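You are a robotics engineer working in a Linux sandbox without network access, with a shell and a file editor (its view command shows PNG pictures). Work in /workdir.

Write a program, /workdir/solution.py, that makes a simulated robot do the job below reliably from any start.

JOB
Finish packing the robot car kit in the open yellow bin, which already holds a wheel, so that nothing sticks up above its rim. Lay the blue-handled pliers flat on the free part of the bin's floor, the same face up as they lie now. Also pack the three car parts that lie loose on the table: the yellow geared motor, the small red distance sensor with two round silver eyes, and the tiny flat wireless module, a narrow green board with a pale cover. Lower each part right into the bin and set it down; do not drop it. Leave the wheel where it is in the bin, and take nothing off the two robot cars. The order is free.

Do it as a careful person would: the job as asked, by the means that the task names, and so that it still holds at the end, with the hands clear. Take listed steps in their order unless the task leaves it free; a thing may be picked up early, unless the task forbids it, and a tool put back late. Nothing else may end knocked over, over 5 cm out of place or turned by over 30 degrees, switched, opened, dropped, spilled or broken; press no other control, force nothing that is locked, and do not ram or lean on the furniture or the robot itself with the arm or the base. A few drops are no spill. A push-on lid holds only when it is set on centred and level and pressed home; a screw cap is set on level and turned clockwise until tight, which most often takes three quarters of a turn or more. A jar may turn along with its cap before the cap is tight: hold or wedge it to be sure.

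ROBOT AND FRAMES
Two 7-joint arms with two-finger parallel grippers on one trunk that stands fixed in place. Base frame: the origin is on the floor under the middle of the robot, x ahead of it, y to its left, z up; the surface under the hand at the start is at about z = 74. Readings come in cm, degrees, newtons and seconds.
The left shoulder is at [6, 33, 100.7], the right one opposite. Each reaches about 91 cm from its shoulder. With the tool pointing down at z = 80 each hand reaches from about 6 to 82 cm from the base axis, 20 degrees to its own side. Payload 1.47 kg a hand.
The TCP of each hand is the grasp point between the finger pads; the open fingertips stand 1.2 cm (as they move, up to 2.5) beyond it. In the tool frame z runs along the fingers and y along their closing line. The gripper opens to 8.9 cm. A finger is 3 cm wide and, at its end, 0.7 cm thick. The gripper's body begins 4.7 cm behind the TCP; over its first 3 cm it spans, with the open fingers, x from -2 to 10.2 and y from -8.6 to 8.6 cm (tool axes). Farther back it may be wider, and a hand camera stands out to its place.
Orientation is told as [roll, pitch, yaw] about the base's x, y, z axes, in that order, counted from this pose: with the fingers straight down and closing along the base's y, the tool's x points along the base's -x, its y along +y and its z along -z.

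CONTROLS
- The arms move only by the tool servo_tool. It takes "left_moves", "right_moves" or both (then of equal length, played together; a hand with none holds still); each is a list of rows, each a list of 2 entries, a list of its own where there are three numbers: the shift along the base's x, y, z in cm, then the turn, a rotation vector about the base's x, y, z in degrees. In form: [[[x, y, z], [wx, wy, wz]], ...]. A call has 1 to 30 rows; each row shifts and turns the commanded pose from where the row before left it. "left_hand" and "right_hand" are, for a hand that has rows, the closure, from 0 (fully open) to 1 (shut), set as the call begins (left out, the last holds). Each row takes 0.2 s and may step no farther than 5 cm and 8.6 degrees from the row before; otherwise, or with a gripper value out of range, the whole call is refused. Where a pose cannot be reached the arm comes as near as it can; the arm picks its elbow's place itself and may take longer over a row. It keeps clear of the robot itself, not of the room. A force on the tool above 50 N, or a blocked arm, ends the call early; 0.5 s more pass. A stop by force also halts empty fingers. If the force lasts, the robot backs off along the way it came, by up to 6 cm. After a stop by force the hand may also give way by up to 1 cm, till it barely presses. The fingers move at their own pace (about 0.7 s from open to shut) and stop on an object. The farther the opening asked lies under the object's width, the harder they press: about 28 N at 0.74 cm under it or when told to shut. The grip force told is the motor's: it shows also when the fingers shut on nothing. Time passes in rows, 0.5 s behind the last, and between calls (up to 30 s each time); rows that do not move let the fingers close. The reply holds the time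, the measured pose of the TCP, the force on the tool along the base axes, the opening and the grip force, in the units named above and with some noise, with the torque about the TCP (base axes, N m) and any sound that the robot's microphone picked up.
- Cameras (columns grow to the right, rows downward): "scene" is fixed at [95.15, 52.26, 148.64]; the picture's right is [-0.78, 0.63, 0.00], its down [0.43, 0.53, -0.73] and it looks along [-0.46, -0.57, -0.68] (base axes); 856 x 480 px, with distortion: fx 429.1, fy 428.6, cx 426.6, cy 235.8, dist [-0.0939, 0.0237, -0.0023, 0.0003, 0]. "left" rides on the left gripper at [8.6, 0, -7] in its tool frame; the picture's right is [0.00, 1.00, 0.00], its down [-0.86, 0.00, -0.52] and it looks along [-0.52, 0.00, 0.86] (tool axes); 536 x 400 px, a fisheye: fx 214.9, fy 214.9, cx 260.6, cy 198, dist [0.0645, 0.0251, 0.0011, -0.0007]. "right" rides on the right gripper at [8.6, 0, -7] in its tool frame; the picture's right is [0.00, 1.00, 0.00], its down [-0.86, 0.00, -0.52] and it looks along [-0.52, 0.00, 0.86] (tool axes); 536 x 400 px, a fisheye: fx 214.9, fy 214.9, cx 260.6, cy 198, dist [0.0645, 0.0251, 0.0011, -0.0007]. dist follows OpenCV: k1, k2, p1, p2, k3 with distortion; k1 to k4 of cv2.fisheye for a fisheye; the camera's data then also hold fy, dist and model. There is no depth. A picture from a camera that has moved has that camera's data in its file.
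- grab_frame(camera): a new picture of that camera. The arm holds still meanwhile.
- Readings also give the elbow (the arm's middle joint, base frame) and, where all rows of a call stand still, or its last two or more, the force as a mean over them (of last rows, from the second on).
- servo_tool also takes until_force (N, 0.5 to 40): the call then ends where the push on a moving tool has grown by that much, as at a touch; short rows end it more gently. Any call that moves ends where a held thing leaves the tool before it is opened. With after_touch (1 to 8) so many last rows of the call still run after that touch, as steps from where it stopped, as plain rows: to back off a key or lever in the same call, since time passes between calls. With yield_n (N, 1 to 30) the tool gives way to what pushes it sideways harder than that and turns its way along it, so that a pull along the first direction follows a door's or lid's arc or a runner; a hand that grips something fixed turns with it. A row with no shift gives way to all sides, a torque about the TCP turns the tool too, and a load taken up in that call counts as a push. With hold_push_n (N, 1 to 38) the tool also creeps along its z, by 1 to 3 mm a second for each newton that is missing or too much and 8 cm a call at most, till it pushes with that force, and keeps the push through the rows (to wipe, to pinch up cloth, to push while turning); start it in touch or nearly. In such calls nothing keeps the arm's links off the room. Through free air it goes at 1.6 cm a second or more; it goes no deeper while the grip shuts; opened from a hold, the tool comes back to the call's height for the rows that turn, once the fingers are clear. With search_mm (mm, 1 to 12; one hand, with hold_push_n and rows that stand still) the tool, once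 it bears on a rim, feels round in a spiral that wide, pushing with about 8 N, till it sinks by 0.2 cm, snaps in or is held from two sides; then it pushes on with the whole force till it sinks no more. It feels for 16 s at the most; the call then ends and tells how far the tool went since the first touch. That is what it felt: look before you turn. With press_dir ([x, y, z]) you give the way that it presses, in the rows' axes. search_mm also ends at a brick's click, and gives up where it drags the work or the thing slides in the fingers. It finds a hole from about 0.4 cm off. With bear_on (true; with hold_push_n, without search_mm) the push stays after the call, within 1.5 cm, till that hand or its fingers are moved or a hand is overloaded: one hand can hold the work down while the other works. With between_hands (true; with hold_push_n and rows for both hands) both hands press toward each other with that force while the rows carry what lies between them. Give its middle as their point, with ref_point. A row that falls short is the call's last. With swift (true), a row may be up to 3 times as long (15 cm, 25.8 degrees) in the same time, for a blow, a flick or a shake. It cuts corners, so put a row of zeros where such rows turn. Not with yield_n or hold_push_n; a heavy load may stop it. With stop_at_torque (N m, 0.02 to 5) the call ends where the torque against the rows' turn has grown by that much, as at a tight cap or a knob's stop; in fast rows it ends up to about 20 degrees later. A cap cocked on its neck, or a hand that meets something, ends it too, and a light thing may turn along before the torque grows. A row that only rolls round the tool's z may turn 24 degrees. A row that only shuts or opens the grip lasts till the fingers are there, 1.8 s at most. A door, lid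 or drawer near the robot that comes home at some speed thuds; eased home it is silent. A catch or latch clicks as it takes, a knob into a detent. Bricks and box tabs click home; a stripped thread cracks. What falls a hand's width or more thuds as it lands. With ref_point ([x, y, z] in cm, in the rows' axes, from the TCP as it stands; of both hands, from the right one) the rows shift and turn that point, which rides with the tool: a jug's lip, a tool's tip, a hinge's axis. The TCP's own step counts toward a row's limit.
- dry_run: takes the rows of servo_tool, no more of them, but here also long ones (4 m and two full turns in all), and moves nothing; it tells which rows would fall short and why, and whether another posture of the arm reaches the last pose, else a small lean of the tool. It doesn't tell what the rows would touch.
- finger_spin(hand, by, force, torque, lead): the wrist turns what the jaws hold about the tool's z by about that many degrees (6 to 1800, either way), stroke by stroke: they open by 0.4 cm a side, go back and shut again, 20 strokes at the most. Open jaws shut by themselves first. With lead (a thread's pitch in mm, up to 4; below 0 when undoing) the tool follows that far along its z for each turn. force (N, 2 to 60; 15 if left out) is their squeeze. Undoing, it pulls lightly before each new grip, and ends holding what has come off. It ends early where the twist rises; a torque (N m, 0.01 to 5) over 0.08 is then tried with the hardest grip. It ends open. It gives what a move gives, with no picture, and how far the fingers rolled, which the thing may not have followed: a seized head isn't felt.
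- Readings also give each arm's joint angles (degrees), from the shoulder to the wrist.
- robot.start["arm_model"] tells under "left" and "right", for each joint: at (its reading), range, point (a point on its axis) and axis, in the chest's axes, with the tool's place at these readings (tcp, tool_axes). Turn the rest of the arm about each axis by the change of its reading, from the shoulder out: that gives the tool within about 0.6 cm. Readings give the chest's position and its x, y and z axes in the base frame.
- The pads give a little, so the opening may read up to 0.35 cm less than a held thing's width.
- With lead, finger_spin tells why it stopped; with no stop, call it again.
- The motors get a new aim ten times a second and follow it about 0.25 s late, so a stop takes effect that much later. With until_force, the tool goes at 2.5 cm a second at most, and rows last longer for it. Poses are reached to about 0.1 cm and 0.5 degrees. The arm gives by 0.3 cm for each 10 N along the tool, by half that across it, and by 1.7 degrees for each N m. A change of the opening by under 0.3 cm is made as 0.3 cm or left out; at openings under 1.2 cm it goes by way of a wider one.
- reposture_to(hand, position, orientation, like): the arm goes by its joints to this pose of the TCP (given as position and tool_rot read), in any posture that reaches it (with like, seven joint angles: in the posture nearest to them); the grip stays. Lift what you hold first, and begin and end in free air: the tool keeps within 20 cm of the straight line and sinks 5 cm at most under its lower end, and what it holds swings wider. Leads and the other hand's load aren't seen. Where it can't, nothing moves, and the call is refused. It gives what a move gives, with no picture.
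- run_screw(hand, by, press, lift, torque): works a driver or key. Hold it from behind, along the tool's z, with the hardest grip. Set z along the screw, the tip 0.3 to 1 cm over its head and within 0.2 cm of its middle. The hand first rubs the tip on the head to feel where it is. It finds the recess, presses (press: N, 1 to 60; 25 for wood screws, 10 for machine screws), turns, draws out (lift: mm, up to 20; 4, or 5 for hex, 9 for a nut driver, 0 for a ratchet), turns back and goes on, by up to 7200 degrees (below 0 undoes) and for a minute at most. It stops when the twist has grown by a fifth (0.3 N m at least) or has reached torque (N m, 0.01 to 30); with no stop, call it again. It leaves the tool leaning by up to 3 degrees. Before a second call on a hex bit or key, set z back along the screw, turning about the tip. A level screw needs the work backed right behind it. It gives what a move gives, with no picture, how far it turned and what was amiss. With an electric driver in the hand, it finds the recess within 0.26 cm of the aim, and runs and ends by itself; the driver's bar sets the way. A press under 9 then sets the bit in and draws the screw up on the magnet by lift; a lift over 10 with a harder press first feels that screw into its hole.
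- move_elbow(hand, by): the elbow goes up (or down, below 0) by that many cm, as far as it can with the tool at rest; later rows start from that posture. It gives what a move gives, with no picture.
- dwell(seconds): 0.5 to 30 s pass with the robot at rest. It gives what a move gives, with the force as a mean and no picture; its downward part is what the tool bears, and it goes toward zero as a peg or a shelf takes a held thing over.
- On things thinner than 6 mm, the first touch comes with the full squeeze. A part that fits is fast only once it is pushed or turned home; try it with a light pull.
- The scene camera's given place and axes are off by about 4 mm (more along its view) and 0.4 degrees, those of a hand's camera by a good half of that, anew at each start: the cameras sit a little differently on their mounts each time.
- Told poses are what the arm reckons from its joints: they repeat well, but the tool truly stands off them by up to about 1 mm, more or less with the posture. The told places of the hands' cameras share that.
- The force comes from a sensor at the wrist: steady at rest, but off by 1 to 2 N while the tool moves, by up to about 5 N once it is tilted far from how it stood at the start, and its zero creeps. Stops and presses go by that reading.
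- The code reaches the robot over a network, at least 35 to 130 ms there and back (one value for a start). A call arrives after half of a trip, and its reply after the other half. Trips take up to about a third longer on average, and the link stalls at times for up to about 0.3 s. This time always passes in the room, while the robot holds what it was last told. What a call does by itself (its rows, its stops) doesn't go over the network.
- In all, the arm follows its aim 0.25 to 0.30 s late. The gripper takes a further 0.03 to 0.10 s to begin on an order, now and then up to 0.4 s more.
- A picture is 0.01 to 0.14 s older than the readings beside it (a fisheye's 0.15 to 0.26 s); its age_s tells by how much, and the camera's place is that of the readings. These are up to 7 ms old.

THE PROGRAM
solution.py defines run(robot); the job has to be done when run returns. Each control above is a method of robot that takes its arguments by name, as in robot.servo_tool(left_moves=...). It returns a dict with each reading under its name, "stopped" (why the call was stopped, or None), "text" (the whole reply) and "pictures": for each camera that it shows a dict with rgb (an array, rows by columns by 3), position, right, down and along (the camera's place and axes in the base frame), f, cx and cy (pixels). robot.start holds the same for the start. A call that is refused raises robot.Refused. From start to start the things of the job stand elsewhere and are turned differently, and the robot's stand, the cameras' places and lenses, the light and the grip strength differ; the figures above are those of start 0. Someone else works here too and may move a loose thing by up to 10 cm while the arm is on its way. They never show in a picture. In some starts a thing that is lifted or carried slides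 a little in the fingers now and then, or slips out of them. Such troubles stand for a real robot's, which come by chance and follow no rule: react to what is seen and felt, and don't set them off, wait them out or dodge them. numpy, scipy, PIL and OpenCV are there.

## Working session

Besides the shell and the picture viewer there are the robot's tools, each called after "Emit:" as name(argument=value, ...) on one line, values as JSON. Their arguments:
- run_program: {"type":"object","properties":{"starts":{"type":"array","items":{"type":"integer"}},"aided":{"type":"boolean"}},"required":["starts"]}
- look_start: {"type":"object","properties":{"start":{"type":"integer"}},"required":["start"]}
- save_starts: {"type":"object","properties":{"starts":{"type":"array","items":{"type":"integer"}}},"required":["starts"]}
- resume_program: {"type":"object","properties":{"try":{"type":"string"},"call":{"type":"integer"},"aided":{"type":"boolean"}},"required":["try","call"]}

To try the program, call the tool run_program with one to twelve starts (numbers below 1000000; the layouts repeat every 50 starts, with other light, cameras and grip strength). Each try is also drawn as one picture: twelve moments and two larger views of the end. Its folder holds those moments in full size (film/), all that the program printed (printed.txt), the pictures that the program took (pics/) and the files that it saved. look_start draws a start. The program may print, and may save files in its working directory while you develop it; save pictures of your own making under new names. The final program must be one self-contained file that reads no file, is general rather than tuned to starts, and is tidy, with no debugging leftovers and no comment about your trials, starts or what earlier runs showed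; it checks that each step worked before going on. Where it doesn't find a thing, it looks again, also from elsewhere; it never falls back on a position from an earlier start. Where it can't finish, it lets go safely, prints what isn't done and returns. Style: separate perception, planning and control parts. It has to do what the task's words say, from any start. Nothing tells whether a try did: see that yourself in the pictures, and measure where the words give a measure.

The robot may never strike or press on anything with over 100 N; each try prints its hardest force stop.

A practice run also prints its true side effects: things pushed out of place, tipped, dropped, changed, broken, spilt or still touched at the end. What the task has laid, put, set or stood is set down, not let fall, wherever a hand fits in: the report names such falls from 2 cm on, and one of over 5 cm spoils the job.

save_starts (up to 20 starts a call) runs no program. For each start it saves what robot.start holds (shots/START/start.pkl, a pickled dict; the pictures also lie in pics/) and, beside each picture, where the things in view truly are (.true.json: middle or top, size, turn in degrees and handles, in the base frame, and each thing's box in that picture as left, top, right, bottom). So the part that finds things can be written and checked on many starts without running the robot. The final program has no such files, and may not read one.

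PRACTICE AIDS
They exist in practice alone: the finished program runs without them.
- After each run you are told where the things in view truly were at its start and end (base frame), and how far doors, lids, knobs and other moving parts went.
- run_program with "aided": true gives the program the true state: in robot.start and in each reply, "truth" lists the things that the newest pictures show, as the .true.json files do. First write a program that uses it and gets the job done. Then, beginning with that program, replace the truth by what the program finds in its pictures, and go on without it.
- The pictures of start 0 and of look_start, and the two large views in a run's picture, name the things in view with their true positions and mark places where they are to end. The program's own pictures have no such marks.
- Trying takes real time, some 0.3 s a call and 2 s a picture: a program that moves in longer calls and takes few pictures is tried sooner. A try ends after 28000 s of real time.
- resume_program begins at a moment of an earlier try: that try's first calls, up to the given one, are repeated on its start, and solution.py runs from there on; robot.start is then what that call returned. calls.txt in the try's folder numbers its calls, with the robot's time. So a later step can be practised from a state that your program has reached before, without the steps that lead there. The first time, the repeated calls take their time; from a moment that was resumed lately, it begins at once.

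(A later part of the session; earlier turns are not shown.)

```bash
cd /workdir && diff <(cat dev/sol.py dev/hooks.py) solution.py; cat dev/t_hold.py
```

```text
2313a2314,2340
> class _Cam:
>     def __init__(s,*a): pass
> Camera=_Cam
> def run(robot):
>     st=dict(robot.start); st['pictures']={'left':None,'right':None}; st['arm_model']=ARM
>     for k,v in CH.items(): st.setdefault(k,v)
>     robot.start=st
>     team=Team(robot); arm=team.arms['left']
>     def true():
>         robot.dwell(seconds=0.5); s=robot.grab_frame(camera='left')
>         return [t for t in s['truth'] if t['name']=='pliers'][0]
>     for u,tilt,rise in ((-3.2,30,0),(-3.2,40,0),(-3.2,48,0),(-5.2,55,0),(-5.8,55,0),(-5.2,48,0),(-5.8,48,0),(-5.5,20,0),(-5.5,30,0),(-5.5,40,0),(-3.2,30,0.1),(-5.5,48,0.05)):
>         t=true(); p=np.array(t['centre'])+0.78*heading(t['yaw']+90)
>         thing=PLIERS.resting(p[0],p[1],t['yaw'],0)
>         site=Site((u,-2.0 if u<-4 else -1.92,0),(0 if u<-4 else -0.1,1,0),1.44,0,(0,1,0)); g=Grasp(PLIERS,site,1,0,tilt,0,0.55)
>         ap=g.approach(thing); tool=g.tool_pose(thing)
>         arm.move(ap[0].shifted(UP*2)); arm.set_opening(g.opening); arm.move(ap[0]); arm.move(ap[-1],0.5,until_force=5.0)
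>         arm.feel_down(1.6,2.5); z0=arm.pose.position[2]
>         growth=(tip_reach(1.44)-tip_reach(g.opening))*-tool.axes[2,2]
>         arm.servo([[[0,0,rise+max(growth,0.0)],[0,0,0]]]); arm.set_opening(0.0)
>         at=arm.pose; arm.call('dwell',seconds=0.5); out='u %.1f tilt %d rise %.2f growth %.2f z %.2f/%.2f/%.2f w %.2f F %s:'%(u,tilt,rise,growth,z0,at.position[2],tool.position[2],arm.opening,arm.reading('force'))
>         arm.servo([[[0,0,0.35],[0,0,0]]]*8); out+=' lifted %d'%true()['tilt']
>         arm.call('dwell',seconds=15); out+=' waited %d'%true()['tilt']
>         arm.servo([[[0,0,-1],[0,0,0]],[[0,0,1],[0,0,0]]]*2); out+=' shaken %d'%true()['tilt']
>         arm.servo([[[0,0,3],[0,0,0]],[[0,0,3],[0,0,0]],[[0,0,-3],[0,0,0]],[[0,0,-3],[0,0,0]]]); out+=' fast %d'%true()['tilt']
>         print(out,arm.opening)
>         arm.move(at.shifted(UP*0.1),0.3); arm.set_opening(2.3); arm.move(ap[0].shifted(UP*2),1.0)
2315,2452c2342,2343
< # ---------------- DEV HOOKS ----------------
< import builtins as _bi, pickle as _pk, time as _tm
< np.set_printoptions(precision=2, suppress=True, linewidth=170)
< _T = {}
< _N = [0]
< _L = [None, 0]
< _t0 = _tm.process_time()
< def _log(*a):
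<     with open('log.txt', 'a') as f: _bi.print('[%3.0f|%d]' % (_L[0].readings['t'], _L[1]), *a, file=f)
< def print(*a): _log('!!', *a)
< _call = Link.call
< def _lcall(self, control, **k):
<     _L[0] = self; _L[1] += 1
<     r = _call(self, control, **k)
<     if r and 'as much as was asked' not in r: _log('STOP', control, r[:160])
<     return r
< Link.call = _lcall
< def _true(kind):
<     t = _T.get(kind.name)
<     if t is None: return None
<     x, y = t['centre'][:2]
<     if kind.name == 'pliers':
<         p = np.array([x, y, 0]) + 0.78 * heading(t['yaw'] + 90); x, y = p[:2]
<     return Pose(np.array([x, y, t['centre'][2]]), turn(t['yaw'] + {MOTOR: 90, SENSOR: 3, MODULE: -14}.get(kind, 0)))
< def _cmp(kind, pose):
<     t = _true(kind)
<     return '' if t is None else 'err %s %.0f tilt %s/%.0f' % (pose.position - t.position, wrap(bearing(pose.axes[:, 0]) - bearing(t.axes[:, 0])), _T[kind.name]['tilt'], np.degrees(np.arccos(np.clip(pose.axes[2, 2], -1, 1))))
< def _picture(self):
<     self.call("dwell", seconds=0.5)
<     r = self.link.robot.grab_frame(camera=self.name); _L[1] += 1
<     if r.get('truth'): _T.clear()
<     for t in r.get('truth') or []:
<         if 'centre' in t: _T[t['name']] = t
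<     p = r['pictures'][self.name]
<     ld = self.load and dict(kind=self.load.kind.name, held=(self.load.held.position, self.load.held.axes), site=self.load.site.point)
<     sc = _SC[0] and dict(bin=(_SC[0].bin_pose.position, _SC[0].bin_pose.axes), packed={k.name: (v.position, v.axes) for k, v in _SC[0].packed.items()})
<     _pk.dump(dict(p, hand=self.name, tool=(self.pose.position, self.pose.axes), w=self.opening, truth=r.get('truth'), stage=_STAGE[-1], load=ld, scene=sc), open('v%03d.pkl' % _N[0], 'wb')); _N[0] += 1
<     if self.load: _log('  held #%d w %.2f' % (_N[0] - 1, self.opening), _cmp(self.load.kind, self.pose @ self.load.held))
<     return p, self.pose, self.opening
< Arm.picture = _picture
< _STAGE = ['']
< _SC = [None]
< def _wrap(cls, name, after=None):
<     if not hasattr(cls, name): return
<     f = getattr(cls, name)
<     def g(self, *a, **k):
<         _STAGE.append(name)
<         try: r = f(self, *a, **k)
<         finally: _STAGE.pop()
<         if after:
<             m = after(self, r, *a, **k)
<             if m is not None: _log(name, m)
<         return r
<     setattr(cls, name, g)
< def _plan(self, p, *a):
<     if p is None: return None
<     g = p.grasp
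<     return '%s %s site %s flip %d skew %d tilt %d lean %d play %.1f strain %.2f cost %.2f lvl %.1f -> %s%s' % (g.kind.name[:6], p.hand, np.array(g.site.point[:2] + (g.site.width,)), g.flip, g.skew, g.tilt, g.lean, g.play, p.strain, p.cost, p.level, 'FETCH' if p.target is None else '%s %s' % (p.target.position[:2], tool_angles(p.target.axes)), '')
< def _binerr(self):
<     _SC[0] = self.scene
<     b = self.scene.bin_pose; t = _T.get('parts bin')
<     return '%s %.1f %s' % (b.position[:2], bearing(b.axes[:, 0]), '' if t is None else 'true %s %s' % (t['centre'][:2], t['yaw']))
< def _loose(s, k): return '%.2f %s' % (s.scene.loose[k].score, s.scene.loose[k].pose.position[:2]) if k in s.scene.loose else '-'
< def _packed(s, k): return _cmp(k, s.scene.bin_pose @ s.scene.packed[k]) + ' at %s' % s.scene.packed[k].position if k in s.scene.packed else 'not packed'
< _wrap(Scout, 'survey', lambda s, r: _binerr(s) + ' wheel %s ' % s.scene.wheel + ' | '.join(k.name[:4] + ' ' + _loose(s, k) for k in KINDS))
< _wrap(Packer, 'plan', _plan)
< _locate = Scout.locate
< def _loc(s, k):
<     n = _N[0]; _STAGE.append('search')
<     try: _locate(s, k)
<     finally:
<         _STAGE.pop()
<         if _N[0] > n: _log('search #%d-%d' % (n, _N[0] - 1), _loose(s, k))
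< Scout.locate = _loc
< _wrap(Scout, 'measure_load', lambda s, r, arm: _cmp(arm.load.kind, arm.pose @ arm.load.held))
< _wrap(Packer, 'close_in', lambda s, r, arm, p: '#%d %.2f %s' % (_N[0] - 1, s.scene.loose[p.grasp.kind].score, _cmp(p.grasp.kind, r)))
< def _pinch(s, r, arm, g, thing):
<     ob = s.scene.obstacle_field(); c = clearance(ob, [arm.pose], arm.points)
<     if c < 0.6: _log('!! tight lift %.2f intr %.1f' % (c, intrusion(ob, headroom(ob), through([g.tool_pose(thing), arm.pose], 0.5), arm.points)))
<     return 'w %.2f held %s' % (arm.opening, arm.load.held.position)
< _wrap(Packer, 'pinch', _pinch)
< _wu = way_up
< def way_up(k, ob, pose, points, h):
<     r = _wu(k, ob, pose, points, h)
<     if r is None and _STAGE[-1] not in ('plan', '', 'search'): _log('!! no way up in', _STAGE[-1], '%.2f' % clearance(ob, [pose], points))
<     return r
< _wrap(Packer, 'carry', lambda s, r, arm, *a: 'w %.2f q %s elbow z %.0f' % (arm.opening, arm.reading('joint angles').round(), arm.reading('elbow')[2]))
< _mob = Scout.measure_over_bin
< def _mob2(s, arm):
<     h = arm.load.held; _mob(s, arm); _log('measure_bin', _binerr(s))
<     if arm.load.held is not h: _log('!! load corrected by', arm.load.held.position - h.position, angle_between(arm.load.held.axes, h.axes))
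< Scout.measure_over_bin = _mob2
< _wrap(Packer, 'lower', lambda s, r, arm, pose, *a, **k: '%s early %.2f at %s %s F %s w %.2f' % (r, _Z[0] - pose.position[2], (s.scene.bin_pose.inverse() @ pose).position, tool_angles(pose.axes).round(), arm.reading('force'), arm.opening))
< _wrap(Packer, 'stow')
< _wrap(Scout, 'confirm', lambda s, r, k: '#%d %s %s bin %s' % (_N[0] - 1, s.scene.done(k), _packed(s, k), _binerr(s)))
< _wrap(Packer, 'put_on_table', lambda *a: '')
< _wrap(Packer, 'let_go', lambda *a: '')
< _wrap(Packer, 'lay_ready', lambda s, r, g, c: _log('!! LAID READY', g.flip, g.tilt, c, _loose(s, PLIERS)))
< 
< import gzip as _gz
< _init = Setback.__init__
< def _sinit(self, *a):
<     _init(self, *a)
<     if _SC[0] is not None:
<         s = _SC[0]; P = lambda p: (p.position, p.axes)
<         arms = _TEAM[0].arms
<         d = dict(bin=P(s.bin_pose), wheel=s.wheel, solid=np.packbits(s.clutter.solid), table=s.clutter.table, loose={k.name: P(v.pose) for k, v in s.loose.items()},
<                  packed={k.name: P(v) for k, v in s.packed.items()}, readings={k: v for k, v in _L[0].readings.items() if k != 'pictures'},
<                  start={k: v for k, v in _L[0].robot.start.items() if k != 'pictures'},
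<                  loads={n: (a.load.kind.name, a.load.kind.sites.index(a.load.site), P(a.load.held), a.load.width, a.load.up) for n, a in arms.items() if a.load})
<         _pk.dump(d, _gz.open('scene%03d.gz' % _L[1], 'wb'))
<     _log('  setback', str(self)[:60], 'in', _STAGE[-1])
< Setback.__init__ = _sinit
< _TEAM = [None]
< _wrap(Team, '__init__', lambda s, *a: _TEAM.__setitem__(0, s))
< 
< _Z = [0]
< _servo = Arm.servo
< def _sv(self, rows, **o):
<     r = _servo(self, rows, **o)
<     if 'until_force' in o: _Z[0] = self.pose.position[2]
<     return r
< Arm.servo = _sv
< 
< _S = []
< _shift = Watch.shift
< def _sh(self, p):
<     r = _shift(self, p); _S.append(r); _L[1] += 1; return r
< Watch.shift = _sh
< _rake = Packer.rake
< def _wrake(self, arm, stroke):
<     s = stroke; _S.clear()
<     _log('!! RAKE %s u%.0f tilt %.0f %s %s from %s to %s' % (arm.name[0], arm.load.site.point[0], tool_angles(s.tool_poses(arm.load)[0].axes)[1], type(s).__name__, [v for v in vars(s).values() if isinstance(v, (int, float))], s.track[0].position[:2].round(1), s.track[-1].position[:2].round(1)))
<     try: return _rake(self, arm, s)
<     finally:
<         _log('pushes', np.round(_S, 1)); m = max(_S + [0])
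<         _log('!! car moved max %.1f end %.1f' % (m, self.scout.watch(s.thing.pose.position)())); arm.picture()
< Packer.rake = _wrake
---
> ARM={'left': {'at': [39.69, -16.47, -4.45, 101.62, -1.27, 94.78, -144.69], 'range': [[-175.0, 175.0], [-116.0, 118.0], [-175.0, 175.0], [-3.0, 181.0], [-175.0, 175.0], [-95.0, 178.0], [-175.0, 175.0]], 'point': [[6.0, 33.0, 0.0], [6.0, 33.0, 0.0], [-0.39, 38.3, 28.1], [3.73, 35.41, 29.58], [31.15, 16.2, 40.17], [31.15, 16.2, 40.17], [37.36, 11.8, 30.47]], 'axis': [[0.0, 0.0, -1.0], [0.6386, 0.7696, 0.0], [0.2181, -0.181, -0.959], [0.5794, 0.8147, -0.022], [-0.8131, 0.576, -0.0837], [0.5781, 0.816, 0.0001], [-0.0003, 0.0001, 1.0]], 'slides': [False, False, False, False, False, False, False], 'tcp': [37.36, 11.8, 15.49], 'tool_axes': [[-1.0, 0.0, -0.0003], [0.0, 1.0, -0.0001], [0.0003, -0.0001, -1.0]]}, 'right': {'at': [64.85, -34.27, -25.17, 116.9, -13.84, 94.7, -137.46], 'range': [[-175.0, 175.0], [-116.0, 118.0], [-175.0, 175.0], [-3.0, 181.0], [-175.0, 175.0], [-95.0, 178.0], [-175.0, 175.0]], 'point': [[6.0, -33.0, 0.0], [6.0, -33.0, 0.0], [-1.01, -47.93, 24.21], [2.68, -45.33, 26.89], [28.67, -24.06, 37.15], [28.67, -24.06, 37.15], [34.25, -18.93, 27.44]], 'axis': [[0.0, 0.0, 1.0], [-0.9052, 0.425, 0.0], [-0.2393, -0.5097, 0.8264], [-0.6698, 0.7028, 0.2395], [0.7351, 0.6731, 0.0806], [-0.6754, 0.7375, 0.0011], [-0.0017, -0.0001, -1.0]], 'slides': [False, False, False, False, False, False, False], 'tcp': [34.23, -18.93, 12.46], 'tool_axes': [[-1.0, 0.001, 0.0017], [0.001, 1.0, -0.0001], [-0.0017, -0.0001, -1.0]]}}
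> CH={'chest position': [-0.01, -0.03, 100.71], 'chest axes': [[1.0, -0.0002, 0.0], [0.0002, 1.0, 0.0], [0.0, 0.0, 1.0]]}
from rv import *
sc,K,tools,joints,loads=load_scene('051_start4487/scene264.gz')
m=sc.loose[MODULE]; ob=sc.obstacle_field(MODULE,PLIERS); H=headroom(ob)
S=rated_strokes(sc,m,[])
pl=PLIERS.resting(60,10,-25,0)
seen=set()
for c,s in S:
    key=(type(s).__name__,s.course,getattr(s,'pitch',0))
    if key in seen: continue
    seen.add(key)
    if len(seen)>5: break
    print('%.1f'%c,type(s).__name__,[v for v in vars(s).values() if isinstance(v,(int,float))])
    for side in (1,-1):
      for u in (-3.2,-4.4,-5.5,-6.5):
        site=Site((u,2.0*side,0),(0,1,0),1.44,0,(0,-side,0)); row=''
        for flip,tilt in ((-1,-30),(-1,-20),(-1,-10),(1,10),(1,20),(1,30),(1,40),(1,48),(1,55),(1,61)):
            g=Grasp(PLIERS,site,flip,0,tilt,0,0.55); ld=g.load(pl); T=s.tool_poses(ld); h=hand_points(1.4)
            row+=' %d:%4.1f/%2.0f'%(tilt,clearance(ob,T,h),intrusion(ob,H,T,h))
        print('   side %2d u %.1f'%(side,u),row)
```

```bash
cd /workdir && cat src/f_space.py src/c_view.py
```

```text
class Field:
    """Distances to the nearest obstacle on a grid; outside the grid the nearest cell counts."""

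    def __init__(self, origin, cell, values):
        self.origin, self.cell, self.values = np.asarray(origin, float), cell, values.astype(np.float32)

    def __call__(self, points):
        places = ((points - self.origin) / self.cell).reshape(-1, 3).T
        return ndimage.map_coordinates(self.values, places, order=1, mode="nearest").reshape(points.shape[:-1])


class Clutter:
    """The room that other things may take up: all that no camera has looked through onto the bare table."""
    CELL = 0.5
    LOW = np.array([10.25, -62.25, TABLE_Z + 0.25])
    HIGH = np.array([115.25, 62.25, TABLE_Z + 31.25])
    TALLEST = 21.0
    OVERHANG = 14.0

    def __init__(self):
        self.axes = [steps(low, high, self.CELL) for low, high in zip(self.LOW, self.HIGH)]
        self.solid = np.ones([len(axis) for axis in self.axes], bool)
        self.solid[:, :, self.axes[2] > TABLE_Z + self.TALLEST] = False
        self.table = np.zeros(self.solid.shape[:2], bool)
        self.cached = None

    def carve(self, view, sightings, bin_pose):
        """Clear what a view shows to be empty. The bin and the things to pack are kept apart, as models.

        The line of sight to a thing is cleared only at its own level, as thin wires may cross it higher up.
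        """
        empty = view.bare.astype(np.uint8)
        yellow = cv2.dilate((likeness("yellow", view.colour) > 0.4).astype(np.uint8), np.ones((9, 9), np.uint8))
        cells = np.argwhere(self.solid)
        points = (self.LOW + cells * self.CELL).astype(np.float32)
        offsets = points - view.pose.position
        ranges = np.linalg.norm(offsets, axis=1)
        near = (ranges < 60) & (offsets[:, 2] < -0.3 * ranges)
        cells, points, offsets, ranges = cells[near], points[near], offsets[near], ranges[near]
        if not len(cells):
            return
        pixels = view.pixels(points)
        needed = np.maximum(0.2 * view.camera.focal[0] / ranges, 1.0)

        def inside(mask):
            return sample(cv2.distanceTransform(mask * view.visible, cv2.DIST_L2, 3), pixels) > needed

        free = inside(empty)
        for sighting in sightings:
            top = sighting.pose.apply(sighting.kind.points(20.0))[:, 2].max()
            free |= (points[:, 2] < top + self.CELL) & inside(empty | view.patch(sighting, 7))
        self.table[tuple(cells[free & (cells[:, 2] == 0), :2].T)] = True
        rim_level = points + offsets * ((TABLE_Z + RIM_HEIGHT / 2 - points[:, 2]) / offsets[:, 2])[:, None]
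        towards_bin = (np.abs(bin_pose.inverse().apply(rim_level)[:, :2]) < [14, 18]).all(1)
        free |= towards_bin & (points[:, 2] > TABLE_Z + RIM_HEIGHT) & inside(empty | yellow)
        self.solid[tuple(cells[free].T)] = False
        self.cached = None

    def table_top(self):
        """The columns within the rectangle about the large stretches of bare table, less a margin."""
        _, labels, stats, _ = cv2.connectedComponentsWithStats(self.table.astype(np.uint8))
        areas = stats[labels, cv2.CC_STAT_AREA] * self.table
        outline = cv2.minAreaRect(np.argwhere(areas >= 0.05 * areas.max())[:, ::-1].astype(np.int32))
        top = cv2.fillConvexPoly(np.zeros(self.table.shape, np.uint8), cv2.boxPoints(outline).astype(np.int32), 1)
        return cv2.erode(top, np.ones((13, 13), np.uint8)) > 0

    def obstacles(self, bin_pose):
        """Solid cells that hang together with something standing on the table."""
        columns = lattice(self.axes[0], self.axes[1], [TABLE_Z])
        local = np.abs(bin_pose.inverse().apply(columns)[:, :2]).reshape(self.table.shape + (2,))
        under_bin = (local < [10.5, 14.7]).all(2)
        standing = self.solid[:, :, 0] & self.table_top() & ~under_bin
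        apart = ndimage.distance_transform_edt(~standing) * self.CELL
        overhang = np.minimum(self.OVERHANG, 2.0 + 3.0 * (self.axes[2] - TABLE_Z))
        solid = self.solid & (apart[..., None] < overhang) & ~under_bin[..., None]
        roots = solid & (self.axes[2] < TABLE_Z + self.CELL)
        return ndimage.binary_dilation(roots, np.ones((3, 3, 3)), int(self.TALLEST / self.CELL), solid)

    def distances(self, bin_pose):
        if self.cached is None:
            apart = ndimage.distance_transform_edt(~self.obstacles(bin_pose)) * self.CELL
            self.cached = Field(self.LOW, self.CELL, apart)
        return self.cached


class Watch:
    """Tells from pictures of the fixed camera how far the bulk of the clutter near a place has been pushed."""
    LAYER = 10

    def __init__(self, picture, scene, place):
        clutter = scene.clutter
        inner = ndimage.distance_transform_edt(clutter.obstacles(scene.bin_pose)[:, :, self.LAYER]).ravel() > 4
        columns = lattice(*clutter.axes[:2], [clutter.axes[2][self.LAYER]])
        bulk = columns[inner & (np.linalg.norm(columns - place, axis=1) < 14)]
        camera = Camera.told_pose(picture).inverse()
        self.scale = camera.apply(place)[2] / picture["f"]
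        self.grey = cv2.cvtColor(picture["rgb"], cv2.COLOR_RGB2GRAY)
        mask = np.zeros_like(self.grey)
        if len(bulk):
            lens = np.array([[picture["f"], 0, picture["cx"]], [0, picture["fy"], picture["cy"]], [0, 0, 1]])
            distortion = np.array(picture["dist"], float)
            for pixel in cv2.projectPoints(camera.apply(bulk), np.zeros(3), np.zeros(3), lens, distortion)[0]:
                cv2.circle(mask, pixel[0].round().astype(int).tolist(), 2, 1, -1)
        self.corners = cv2.goodFeaturesToTrack(self.grey, 100, 0.02, 3, mask=mask)

    def shift(self, picture):
        """The median shift of the corners that can be followed there and back; zero if too few can."""
        if self.corners is None:
            return 0.0
        grey = cv2.cvtColor(picture["rgb"], cv2.COLOR_RGB2GRAY)
        there = cv2.calcOpticalFlowPyrLK(self.grey, grey, self.corners, None, winSize=(11, 11), maxLevel=2)[0]
        back = cv2.calcOpticalFlowPyrLK(grey, self.grey, there, None, winSize=(11, 11), maxLevel=2)[0]
        shifts = np.linalg.norm(there - self.corners, axis=-1)[np.linalg.norm(back - self.corners, axis=-1) < 1.0]
        return float(np.median(shifts)) * self.scale if len(shifts) >= 8 else 0.0


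@dataclass
class Scene:
    """All that is known of the table. The wheel and the packed things are kept in the bin's frame."""
    bin_pose: Pose
    wheel: np.ndarray
    clutter: Clutter = field(default_factory=Clutter)
    loose: dict = field(default_factory=dict)
    packed: dict = field(default_factory=dict)

    def guess(self, kind, pose):
        """Note where a thing should lie; it has to be looked for before it is taken."""
        self.loose[kind] = Sighting(kind, pose, 0.0)

    def in_bin(self, point):
        return bool((np.abs(self.bin_pose.inverse().apply(point)[:2]) < [7.3, 11.5]).all())

    def on_bin_floor(self, point):
        from_wheel = np.linalg.norm(self.bin_pose.inverse().apply(point)[:2] - self.wheel)
        return self.in_bin(point) and from_wheel > WHEEL_RADIUS - 0.5

    def lies_clear(self, kind):
        """Whether a packed thing lies beside the wheel and the others rather than on them."""
        fixed, packed = self.prisms(self.packed[kind].apply(kind.points()), kind)
        return min(apart.min() for apart, _ in fixed[-1:] + packed) > -0.55

    def done(self, kind):
        return kind in self.packed and kind not in self.loose

    def prisms(self, places, *without):
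        """For the bin's walls and wheel, and for what is packed: level distances from places in the bin, and tops."""
        def prism(part):
            corners = part.pose.apply(lattice(*np.c_[-part.half, part.half]))
            axes = turn(bearing(part.pose.axes[:, 0]))
            half = np.abs((corners - part.pose.position) @ axes).max(0)
            upright = Block(part.colour, Pose(part.pose.position, axes), np.r_[half[:2], 1e3])
            return upright.distance(places), corners[:, 2].max()

        wheel = (np.linalg.norm(places[..., :2] - self.wheel, axis=-1) - WHEEL_RADIUS, WHEEL_HEIGHT)
        packed = [prism(replace(part, pose=pose @ part.pose))
                  for kind, pose in self.packed.items() if kind not in without for part in kind.blocks]
        return [prism(wall) for wall in BIN_WALLS] + [wheel], packed

    def obstacle_field(self, *without):
        """Distances from the clutter, the bin and the things other than the given ones."""
        clutter = self.clutter
        values = clutter.distances(self.bin_pose).values.copy()
        places = lattice(clutter.axes[0], clutter.axes[1], [TABLE_Z]).reshape(values.shape[:2] + (3,))
        near = np.linalg.norm(places - self.bin_pose.position, axis=-1) < 30
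        fixed, packed = self.prisms(self.bin_pose.inverse().apply(places[near]), *without)
        values[near] = np.minimum(values[near], prism_distances(fixed + packed, clutter.axes[2] - TABLE_Z))
        for kind, sighting in self.loose.items():
            if kind not in without:
                near = np.linalg.norm(places - sighting.pose.position, axis=-1) < 18
                points = places[near][:, None] + np.outer(clutter.axes[2] - TABLE_Z, UP)
                values[near] = np.minimum(values[near], kind.distance(sighting.pose.inverse().apply(points)))
        return Field(clutter.LOW, clutter.CELL, values)


def prism_distances(prisms, heights):
    """Distances from upright prisms, for each of their places and each of the heights."""
    result = np.float32(100.0)
    for apart, top in prisms:
        above = (heights - top).astype(np.float32)
        apart = apart[..., None].astype(np.float32)
        distance = np.hypot(np.maximum(apart, 0), np.maximum(above, 0)) + np.minimum(np.maximum(apart, above), 0)
        result = np.minimum(result, distance)
    return result

# ======================================================================================================
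# Perception
# ======================================================================================================

def sample(image, pixels):
    """Bilinear values of an image at any array of pixel places."""
    flat = np.ascontiguousarray(pixels, np.float32).reshape(-1, 2)
    count = len(flat)
    grid = np.zeros((-(-count // 1024) * 1024, 2), np.float32)
    grid[:count] = flat
    values = cv2.remap(image, grid.reshape(-1, 1024, 2), None, cv2.INTER_LINEAR, borderMode=cv2.BORDER_CONSTANT)
    return values.reshape((-1,) + image.shape[2:])[:count].reshape(pixels.shape[:-1] + image.shape[2:])


def disc(radius):
    return (np.hypot(*np.mgrid[-radius:radius + 1, -radius:radius + 1]) < radius + 0.5).astype(np.uint8)


class Camera:
    """A hand's fisheye camera: its lens and its mount in the tool frame."""

    def __init__(self, picture, tool):
        self.focal = np.array([picture["f"], picture["fy"]])
        self.centre = np.array([picture["cx"], picture["cy"]])
        self.lens = np.array(picture["dist"], float)
        self.mount = tool.inverse() @ self.told_pose(picture)
        height, width = picture["rgb"].shape[:2]
        self.size = (height, width)
        across = (np.stack(np.meshgrid(np.arange(width), np.arange(height)), -1) - self.centre) / self.focal
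        bent = np.linalg.norm(across, axis=-1) + 1e-9
        table = np.linspace(0, 1.6, 400)
        angle = np.interp(bent, self.bend(table), table)
        self.rays = np.dstack([across * (np.sin(angle) / bent)[..., None], np.cos(angle)])
        self.usable = (bent < 1.2) & (across[..., 1] < 0.57)

    @staticmethod
    def told_pose(picture):
        return Pose(np.array(picture["position"], float),
                    np.array([picture["right"], picture["down"], picture["along"]], float).T)

    def bend(self, angle):
        return angle * np.polyval(np.r_[self.lens[::-1], 1.0], angle * angle)

    def pixels(self, local):
        """Pixel places of points given in the camera's frame."""
        radius = np.hypot(local[..., 0], local[..., 1]) + 1e-9
        scale = self.bend(np.minimum(np.arctan2(radius, local[..., 2]), 1.6)) / radius
        return local[..., :2] * scale[..., None] * self.focal + self.centre

    def tool_pixels(self, points, offset=0.0):
        return self.pixels(self.mount.inverse().apply(points) - offset)

    def calibrate(self, pictures):
        """Find how far the camera sits off its told place, from the outline of the open fingertips."""
        brightest = np.max([picture["rgb"] for picture in pictures], axis=0).mean(2).astype(np.float32)
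        bright = cv2.GaussianBlur(np.minimum(brightest, np.percentile(brightest[self.usable], 15)), (0, 0), 0.8)
        tip, inner = tip_reach(FULL_OPENING), FULL_OPENING / 2
        edges = [([1.5, inner + 0.2, tip], [1.5, inner + 0.6, tip]),
                 ([-1.2, inner, tip - 0.1], [1.0, inner, tip - 0.1]),
                 ([-1.5, inner, tip - 2.4], [-1.5, inner, tip - 0.6])]
        points, normals = [], []
        for side, (a, b) in itertools.product((1, -1), edges):
            line = np.linspace(a, b, 8) * [1, side, 1]
            run = np.gradient(self.tool_pixels(line), axis=0)
            points.append(line)
            normals.append(side * run[:, ::-1] * [1, -1] / np.linalg.norm(run, axis=1, keepdims=True))
        points, normals = np.vstack(points), np.vstack(normals)

        def contrast(offsets, reach):
            pixels = self.tool_pixels(points, offsets[..., None, :])
            return (sample(bright, pixels + reach * normals) - sample(bright, pixels - reach * normals)).mean(-1)

        offset = np.zeros(3)
        for span, reach in ((0.8, 2.0), (0.16, 1.2), (0.04, 1.2)):
            offsets = offset + lattice(*[np.linspace(-span, span, 17)] * 3)
            offset = offsets[np.argmax(contrast(offsets, reach))]
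        self.mount = self.mount.shifted(self.mount.axes @ offset)


class View:
    """One picture with its camera's pose, its colours relative to the table's and its bare-table mask."""

    def __init__(self, camera, picture, tool, opening):
        self.camera = camera
        self.tool = tool
        self.pose = Pose(tool.apply(camera.mount.position), camera.told_pose(picture).axes)
        self.rays = (camera.rays @ self.pose.axes.T).astype(np.float32)
        self.fingers = self.covered([camera.tool_pixels(part) for part in finger_parts(opening)], 1)
        self.visible = camera.usable & ~self.fingers
        logs = np.log(cv2.GaussianBlur(picture["rgb"].astype(np.float32), (0, 0), 0.6) + 10.0)
        light = logs @ np.float32([0.3, 0.5, 0.2])
        colour = np.dstack([light, logs[..., 0] - logs[..., 1], logs[..., 2] - logs[..., 1]])
        slope = np.hypot(*np.gradient(cv2.GaussianBlur(light, (0, 0), 0.9)))
        table = self.table_pixels(colour, slope)
        self.colour = colour - np.median(colour[table], axis=0)
        self.bare = self.bare_table(slope, table)
        self.layers = np.dstack([self.colour, self.visible * (1 + self.bare)]).astype(np.float32)

    def covered(self, outlines, margin):
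        """The mask of the hulls of sets of pixel places, widened by a margin."""
        mask = np.zeros(self.camera.size, np.uint8)
        for outline in outlines:
            cv2.fillConvexPoly(mask, cv2.convexHull(outline.round().astype(np.int32)), 1)
        return cv2.dilate(mask, disc(margin)) > 0

    def patch(self, sighting, margin):
        return self.covered([self.pixels(sighting.pose.apply(sighting.kind.points(20.0)))], margin)

    def table_pixels(self, colour, slope):
        """The bright, smooth and nearly grey pixels below the horizon: mostly the table's top."""
        grey = self.visible & (self.rays[..., 2] < -0.3) & (np.abs(colour[..., 1:]).max(2) < 0.3)
        if grey.sum() < 500:
            return self.visible
        lit = grey & (colour[..., 0] > np.percentile(colour[grey][:, 0], 90) - 0.35)
        return lit & (slope <= np.percentile(slope[lit], 80))

    def bare_table(self, slope, table):
        """Large grey regions without edges or lines; soft shadows count as table."""
        light = self.colour[..., 0]
        tint = np.abs(cv2.GaussianBlur(self.colour, (0, 0), 1.2)[..., 1:]).max(2)
        detail = np.abs(cv2.GaussianBlur(light, (0, 0), 0.8) - cv2.GaussianBlur(light, (0, 0), 1.6))
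        smooth = detail < max(0.008, 5.0 * np.median(detail[table])) * (1 - np.minimum(light, 0))
        plain = self.visible & smooth & (slope < 0.045) & (tint < 0.08) & (light > -1.2)
        plain = cv2.morphologyEx(plain.astype(np.uint8), cv2.MORPH_OPEN, np.ones((3, 3), np.uint8))
        count, labels, stats, _ = cv2.connectedComponentsWithStats(plain, connectivity=4)
        area = stats[:, cv2.CC_STAT_AREA]
        level = np.bincount(labels.ravel(), light.ravel(), count) / np.maximum(area, 1)
        keep = (area > 500) & (level > -0.6)
        keep[0] = False
        return keep[labels]

    def evenly_lit(self):
        """The layers with each pixel's light taken against that of its neighbourhood."""
        light = self.colour[..., 0]
        ground = cv2.medianBlur(np.clip(200 + 60 * light, 0, 255).astype(np.uint8), 31).astype(np.float32)
        return np.dstack([1.3 * (light - (cv2.GaussianBlur(ground, (0, 0), 2) - 200) / 60), self.layers[..., 1:]])

    def pixels(self, points):
        return self.camera.pixels((points - self.pose.position) @ self.pose.axes)

    def ground(self, mask, height=0.0):
        """Where the rays of the masked pixels meet the level that high above the table."""
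        rays = self.rays[mask]
        length = (TABLE_Z + height - self.pose.position[2]) / np.minimum(rays[:, 2], -1e-3)
        return self.pose.position + rays * length[:, None]
```

```bash
cd /workdir && grep -h "plan pliers" runs/04*/log.txt runs/05*/log.txt | awk '{for(i=1;i<=NF;i++){if($i=="site")s=$(i+1)$(i+2); if($i=="tilt")t=$(i+1); if($i=="flip")f=$(i+1)}; print substr(s,1,5),t}' | sort | uniq -c; grep -H "RAKE" runs/04*/log.txt runs/05*/log.txt | cut -c1-150
```

```text
      6 [-2.- -10
     13 [-2.- 10
      1 [-2.- 20
      1 [-2.- 30
      1 [-2.1 -10
      3 [-2.1 0
     36 [-2.1 10
      2 [-3.2 -10
      1 [-3.2 10
runs/044_start128/log.txt:[392|194] !! RAKE l u-3 tilt 3 Pull [-5, 18, 18, 12, 6] from [81.5 13.9] to [63.6 15.4]
runs/044_start137/log.txt:[281|158] !! RAKE l u-6 tilt 21 Pull [-20, 15, 18, 16, 6] from [85.1  3.7] to [71.1  8.8]
runs/044_start201/log.txt:[402|211] !! RAKE l u-3 tilt 3 Pull [-5, 18, 18, 11, 6] from [79.8 14.2] to [61.8 15.7]
runs/044_start207/log.txt:[350|196] !! RAKE l u-3 tilt 17 Pull [60, 18, 18, 8, 6] from [76.1 18.4] to [67.1  2.8]
runs/044_start215/log.txt:[182|90] !! RAKE l u-3 tilt -3 Pull [15, 15, 18, 8, 6] from [81.6 12.2] to [67.1  8.3]
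runs/044_start87/log.txt:[282|159] !! RAKE l u-6 tilt 22 Pull [-20, 15, 18, 15, 6] from [85.1  4.1] to [71.   9.2]
runs/045_start121/log.txt:[277|116] !! RAKE l u-3 tilt 17 Pull [-10, 18, 13, 10, 6] from [81.9 10.3] to [64.2 13.4]
runs/045_start129/log.txt:[409|203] !! RAKE l u-3 tilt -12 Pull [-40, 15, 18, 6, 6] from [88.6  5.8] to [77.1 15.4]
runs/045_start129/log.txt:[572|274] !! RAKE l u-3 tilt -12 Pull [-40, 15, 18, 6, 6] from [88.6  5.8] to [77.1 15.4]
runs/045_start129/log.txt:[879|421] !! RAKE l u-3 tilt 12 Pull [-5, 15, 18, 6, 6] from [88.6  5.8] to [73.7  7.1]
runs/045_start178/log.txt:[284|115] !! RAKE l u-3 tilt -2 Pull [-5, 18, 13, 12, 6] from [81.2 13.9] to [63.2 15.5]
runs/045_start178/log.txt:[482|232] !! RAKE l u-3 tilt 12 Sweep [20, 15, -1, 6.2, 60, 6, 6] from [81.  13.7] to [67.5 19.8]
runs/045_start178/log.txt:[745|406] !! RAKE l u-3 tilt 2 Pull [50, 12, 18, 6, 6] from [75.9 21.7] to [68.2 12.5]
runs/045_start187/log.txt:[333|172] !! RAKE l u-6 tilt 34 Pull [-20, 18, 13, 16, 6] from [85.1  3.8] to [68.2  9.9]
runs/045_start251/log.txt:[272|120] !! RAKE l u-3 tilt -13 Sweep [30, 15, -1, 6.2, 60, 6, 6] from [79.8 14.3] to [65.6 18.3]
runs/045_start257/log.txt:[331|186] !! RAKE l u-3 tilt 7 Sweep [10, 15, -1, 6.2, 60, 7, 6] from [76.2 18.8] to [64.7 27.8]
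runs/045_start265/log.txt:[191|90] !! RAKE l u-3 tilt -3 Pull [15, 15, 18, 7, 6] from [81.5 12. ] to [67.   8.1]
runs/045_start76/log.txt:[306|124] !! RAKE l u-3 tilt 22 Sweep [0, 12, -1, 5.2, 60, 6, 6] from [87.7  4.9] to [78.1 12.6]
runs/046_start271828/log.txt:[431|189] !! RAKE l u-3 tilt -22 Sweep [50, 6, 1, 6.2, 20, 7, 6] from [81.2 13.9] to [84.1  8.5]
runs/046_start271828/log.txt:[622|307] !! RAKE l u-6 tilt 11 Pull [10, 18, 18, 9, 6] from [83.7  9.1] to [66.  6.]
runs/046_start31418/log.txt:[365|162] !! RAKE l u-3 tilt 17 Pull [-45, 12, 13, 6, 6] from [89.8 -0.1] to [81.3  8.4]
runs/047_start4487/log.txt:[434|213] !! RAKE r u-6 tilt 34 Pull [-25, 18, 13, 17, 6] from [85.2  3.7] to [68.9 11.3]
runs/051_start137/log.txt:[474|218] !! RAKE r u-6 tilt 34 Pull [-25, 18, 13, 19, 6] from [85.1  3.7] to [68.8 11.3]
runs/051_start237/log.txt:[389|196] !! RAKE l u-6 tilt 29 Pull [-20, 18, 18, 16, 6] from [85.1  3.9] to [68.2 10. ]
runs/051_start237/log.txt:[716|342] !! RAKE r u-6 tilt -16 Pull [-25, 18, 13, 19, 6] from [85.1  3.9] to [68.8 11.5]
runs/051_start237/log.txt:[1189|627] !! RAKE r u-6 tilt 34 Pull [-25, 18, 13, 18, 6] from [85.1  3.8] to [68.8 11.4]
runs/051_start287/log.txt:[560|271] !! RAKE r u-6 tilt 34 Pull [-25, 18, 13, 16, 6] from [85.3  3.5] to [68.9 11.1]
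runs/051_start4487/log.txt:[565|261] !! RAKE r u-6 tilt 34 Pull [-25, 18, 13, 18, 6] from [85.1  3.7] to [68.8 11.3]
runs/051_start4487/log.txt:[759|344] !! RAKE r u-6 tilt -16 Pull [-25, 18, 13, 18, 6] from [85.1  3.7] to [68.8 11.3]
runs/051_start4487/log.txt:[1282|640] !! RAKE r u-6 tilt 33 Pull [-5, 15, 13, 16, 6] from [85.1  3.8] to [70.1  5.1]
runs/051_start4487/log.txt:[1477|730] !! RAKE r u-6 tilt 34 Pull [-5, 15, 13, 16, 6] from [85.1  3.8] to [70.1  5.1]
runs/051_start76/log.txt:[387|141] !! RAKE l u-3 tilt 13 Sweep [10, 6, 1, 5.2, 20, 6, 6] from [87.7  4.9] to [86.1 -1.1]
runs/051_start76/log.txt:[695|304] !! RAKE l u-3 tilt 23 Sweep [-40, 15, 1, 5.2, 60, 6, 6] from [88.5 -0.5] to [73.8 -1.9]
```

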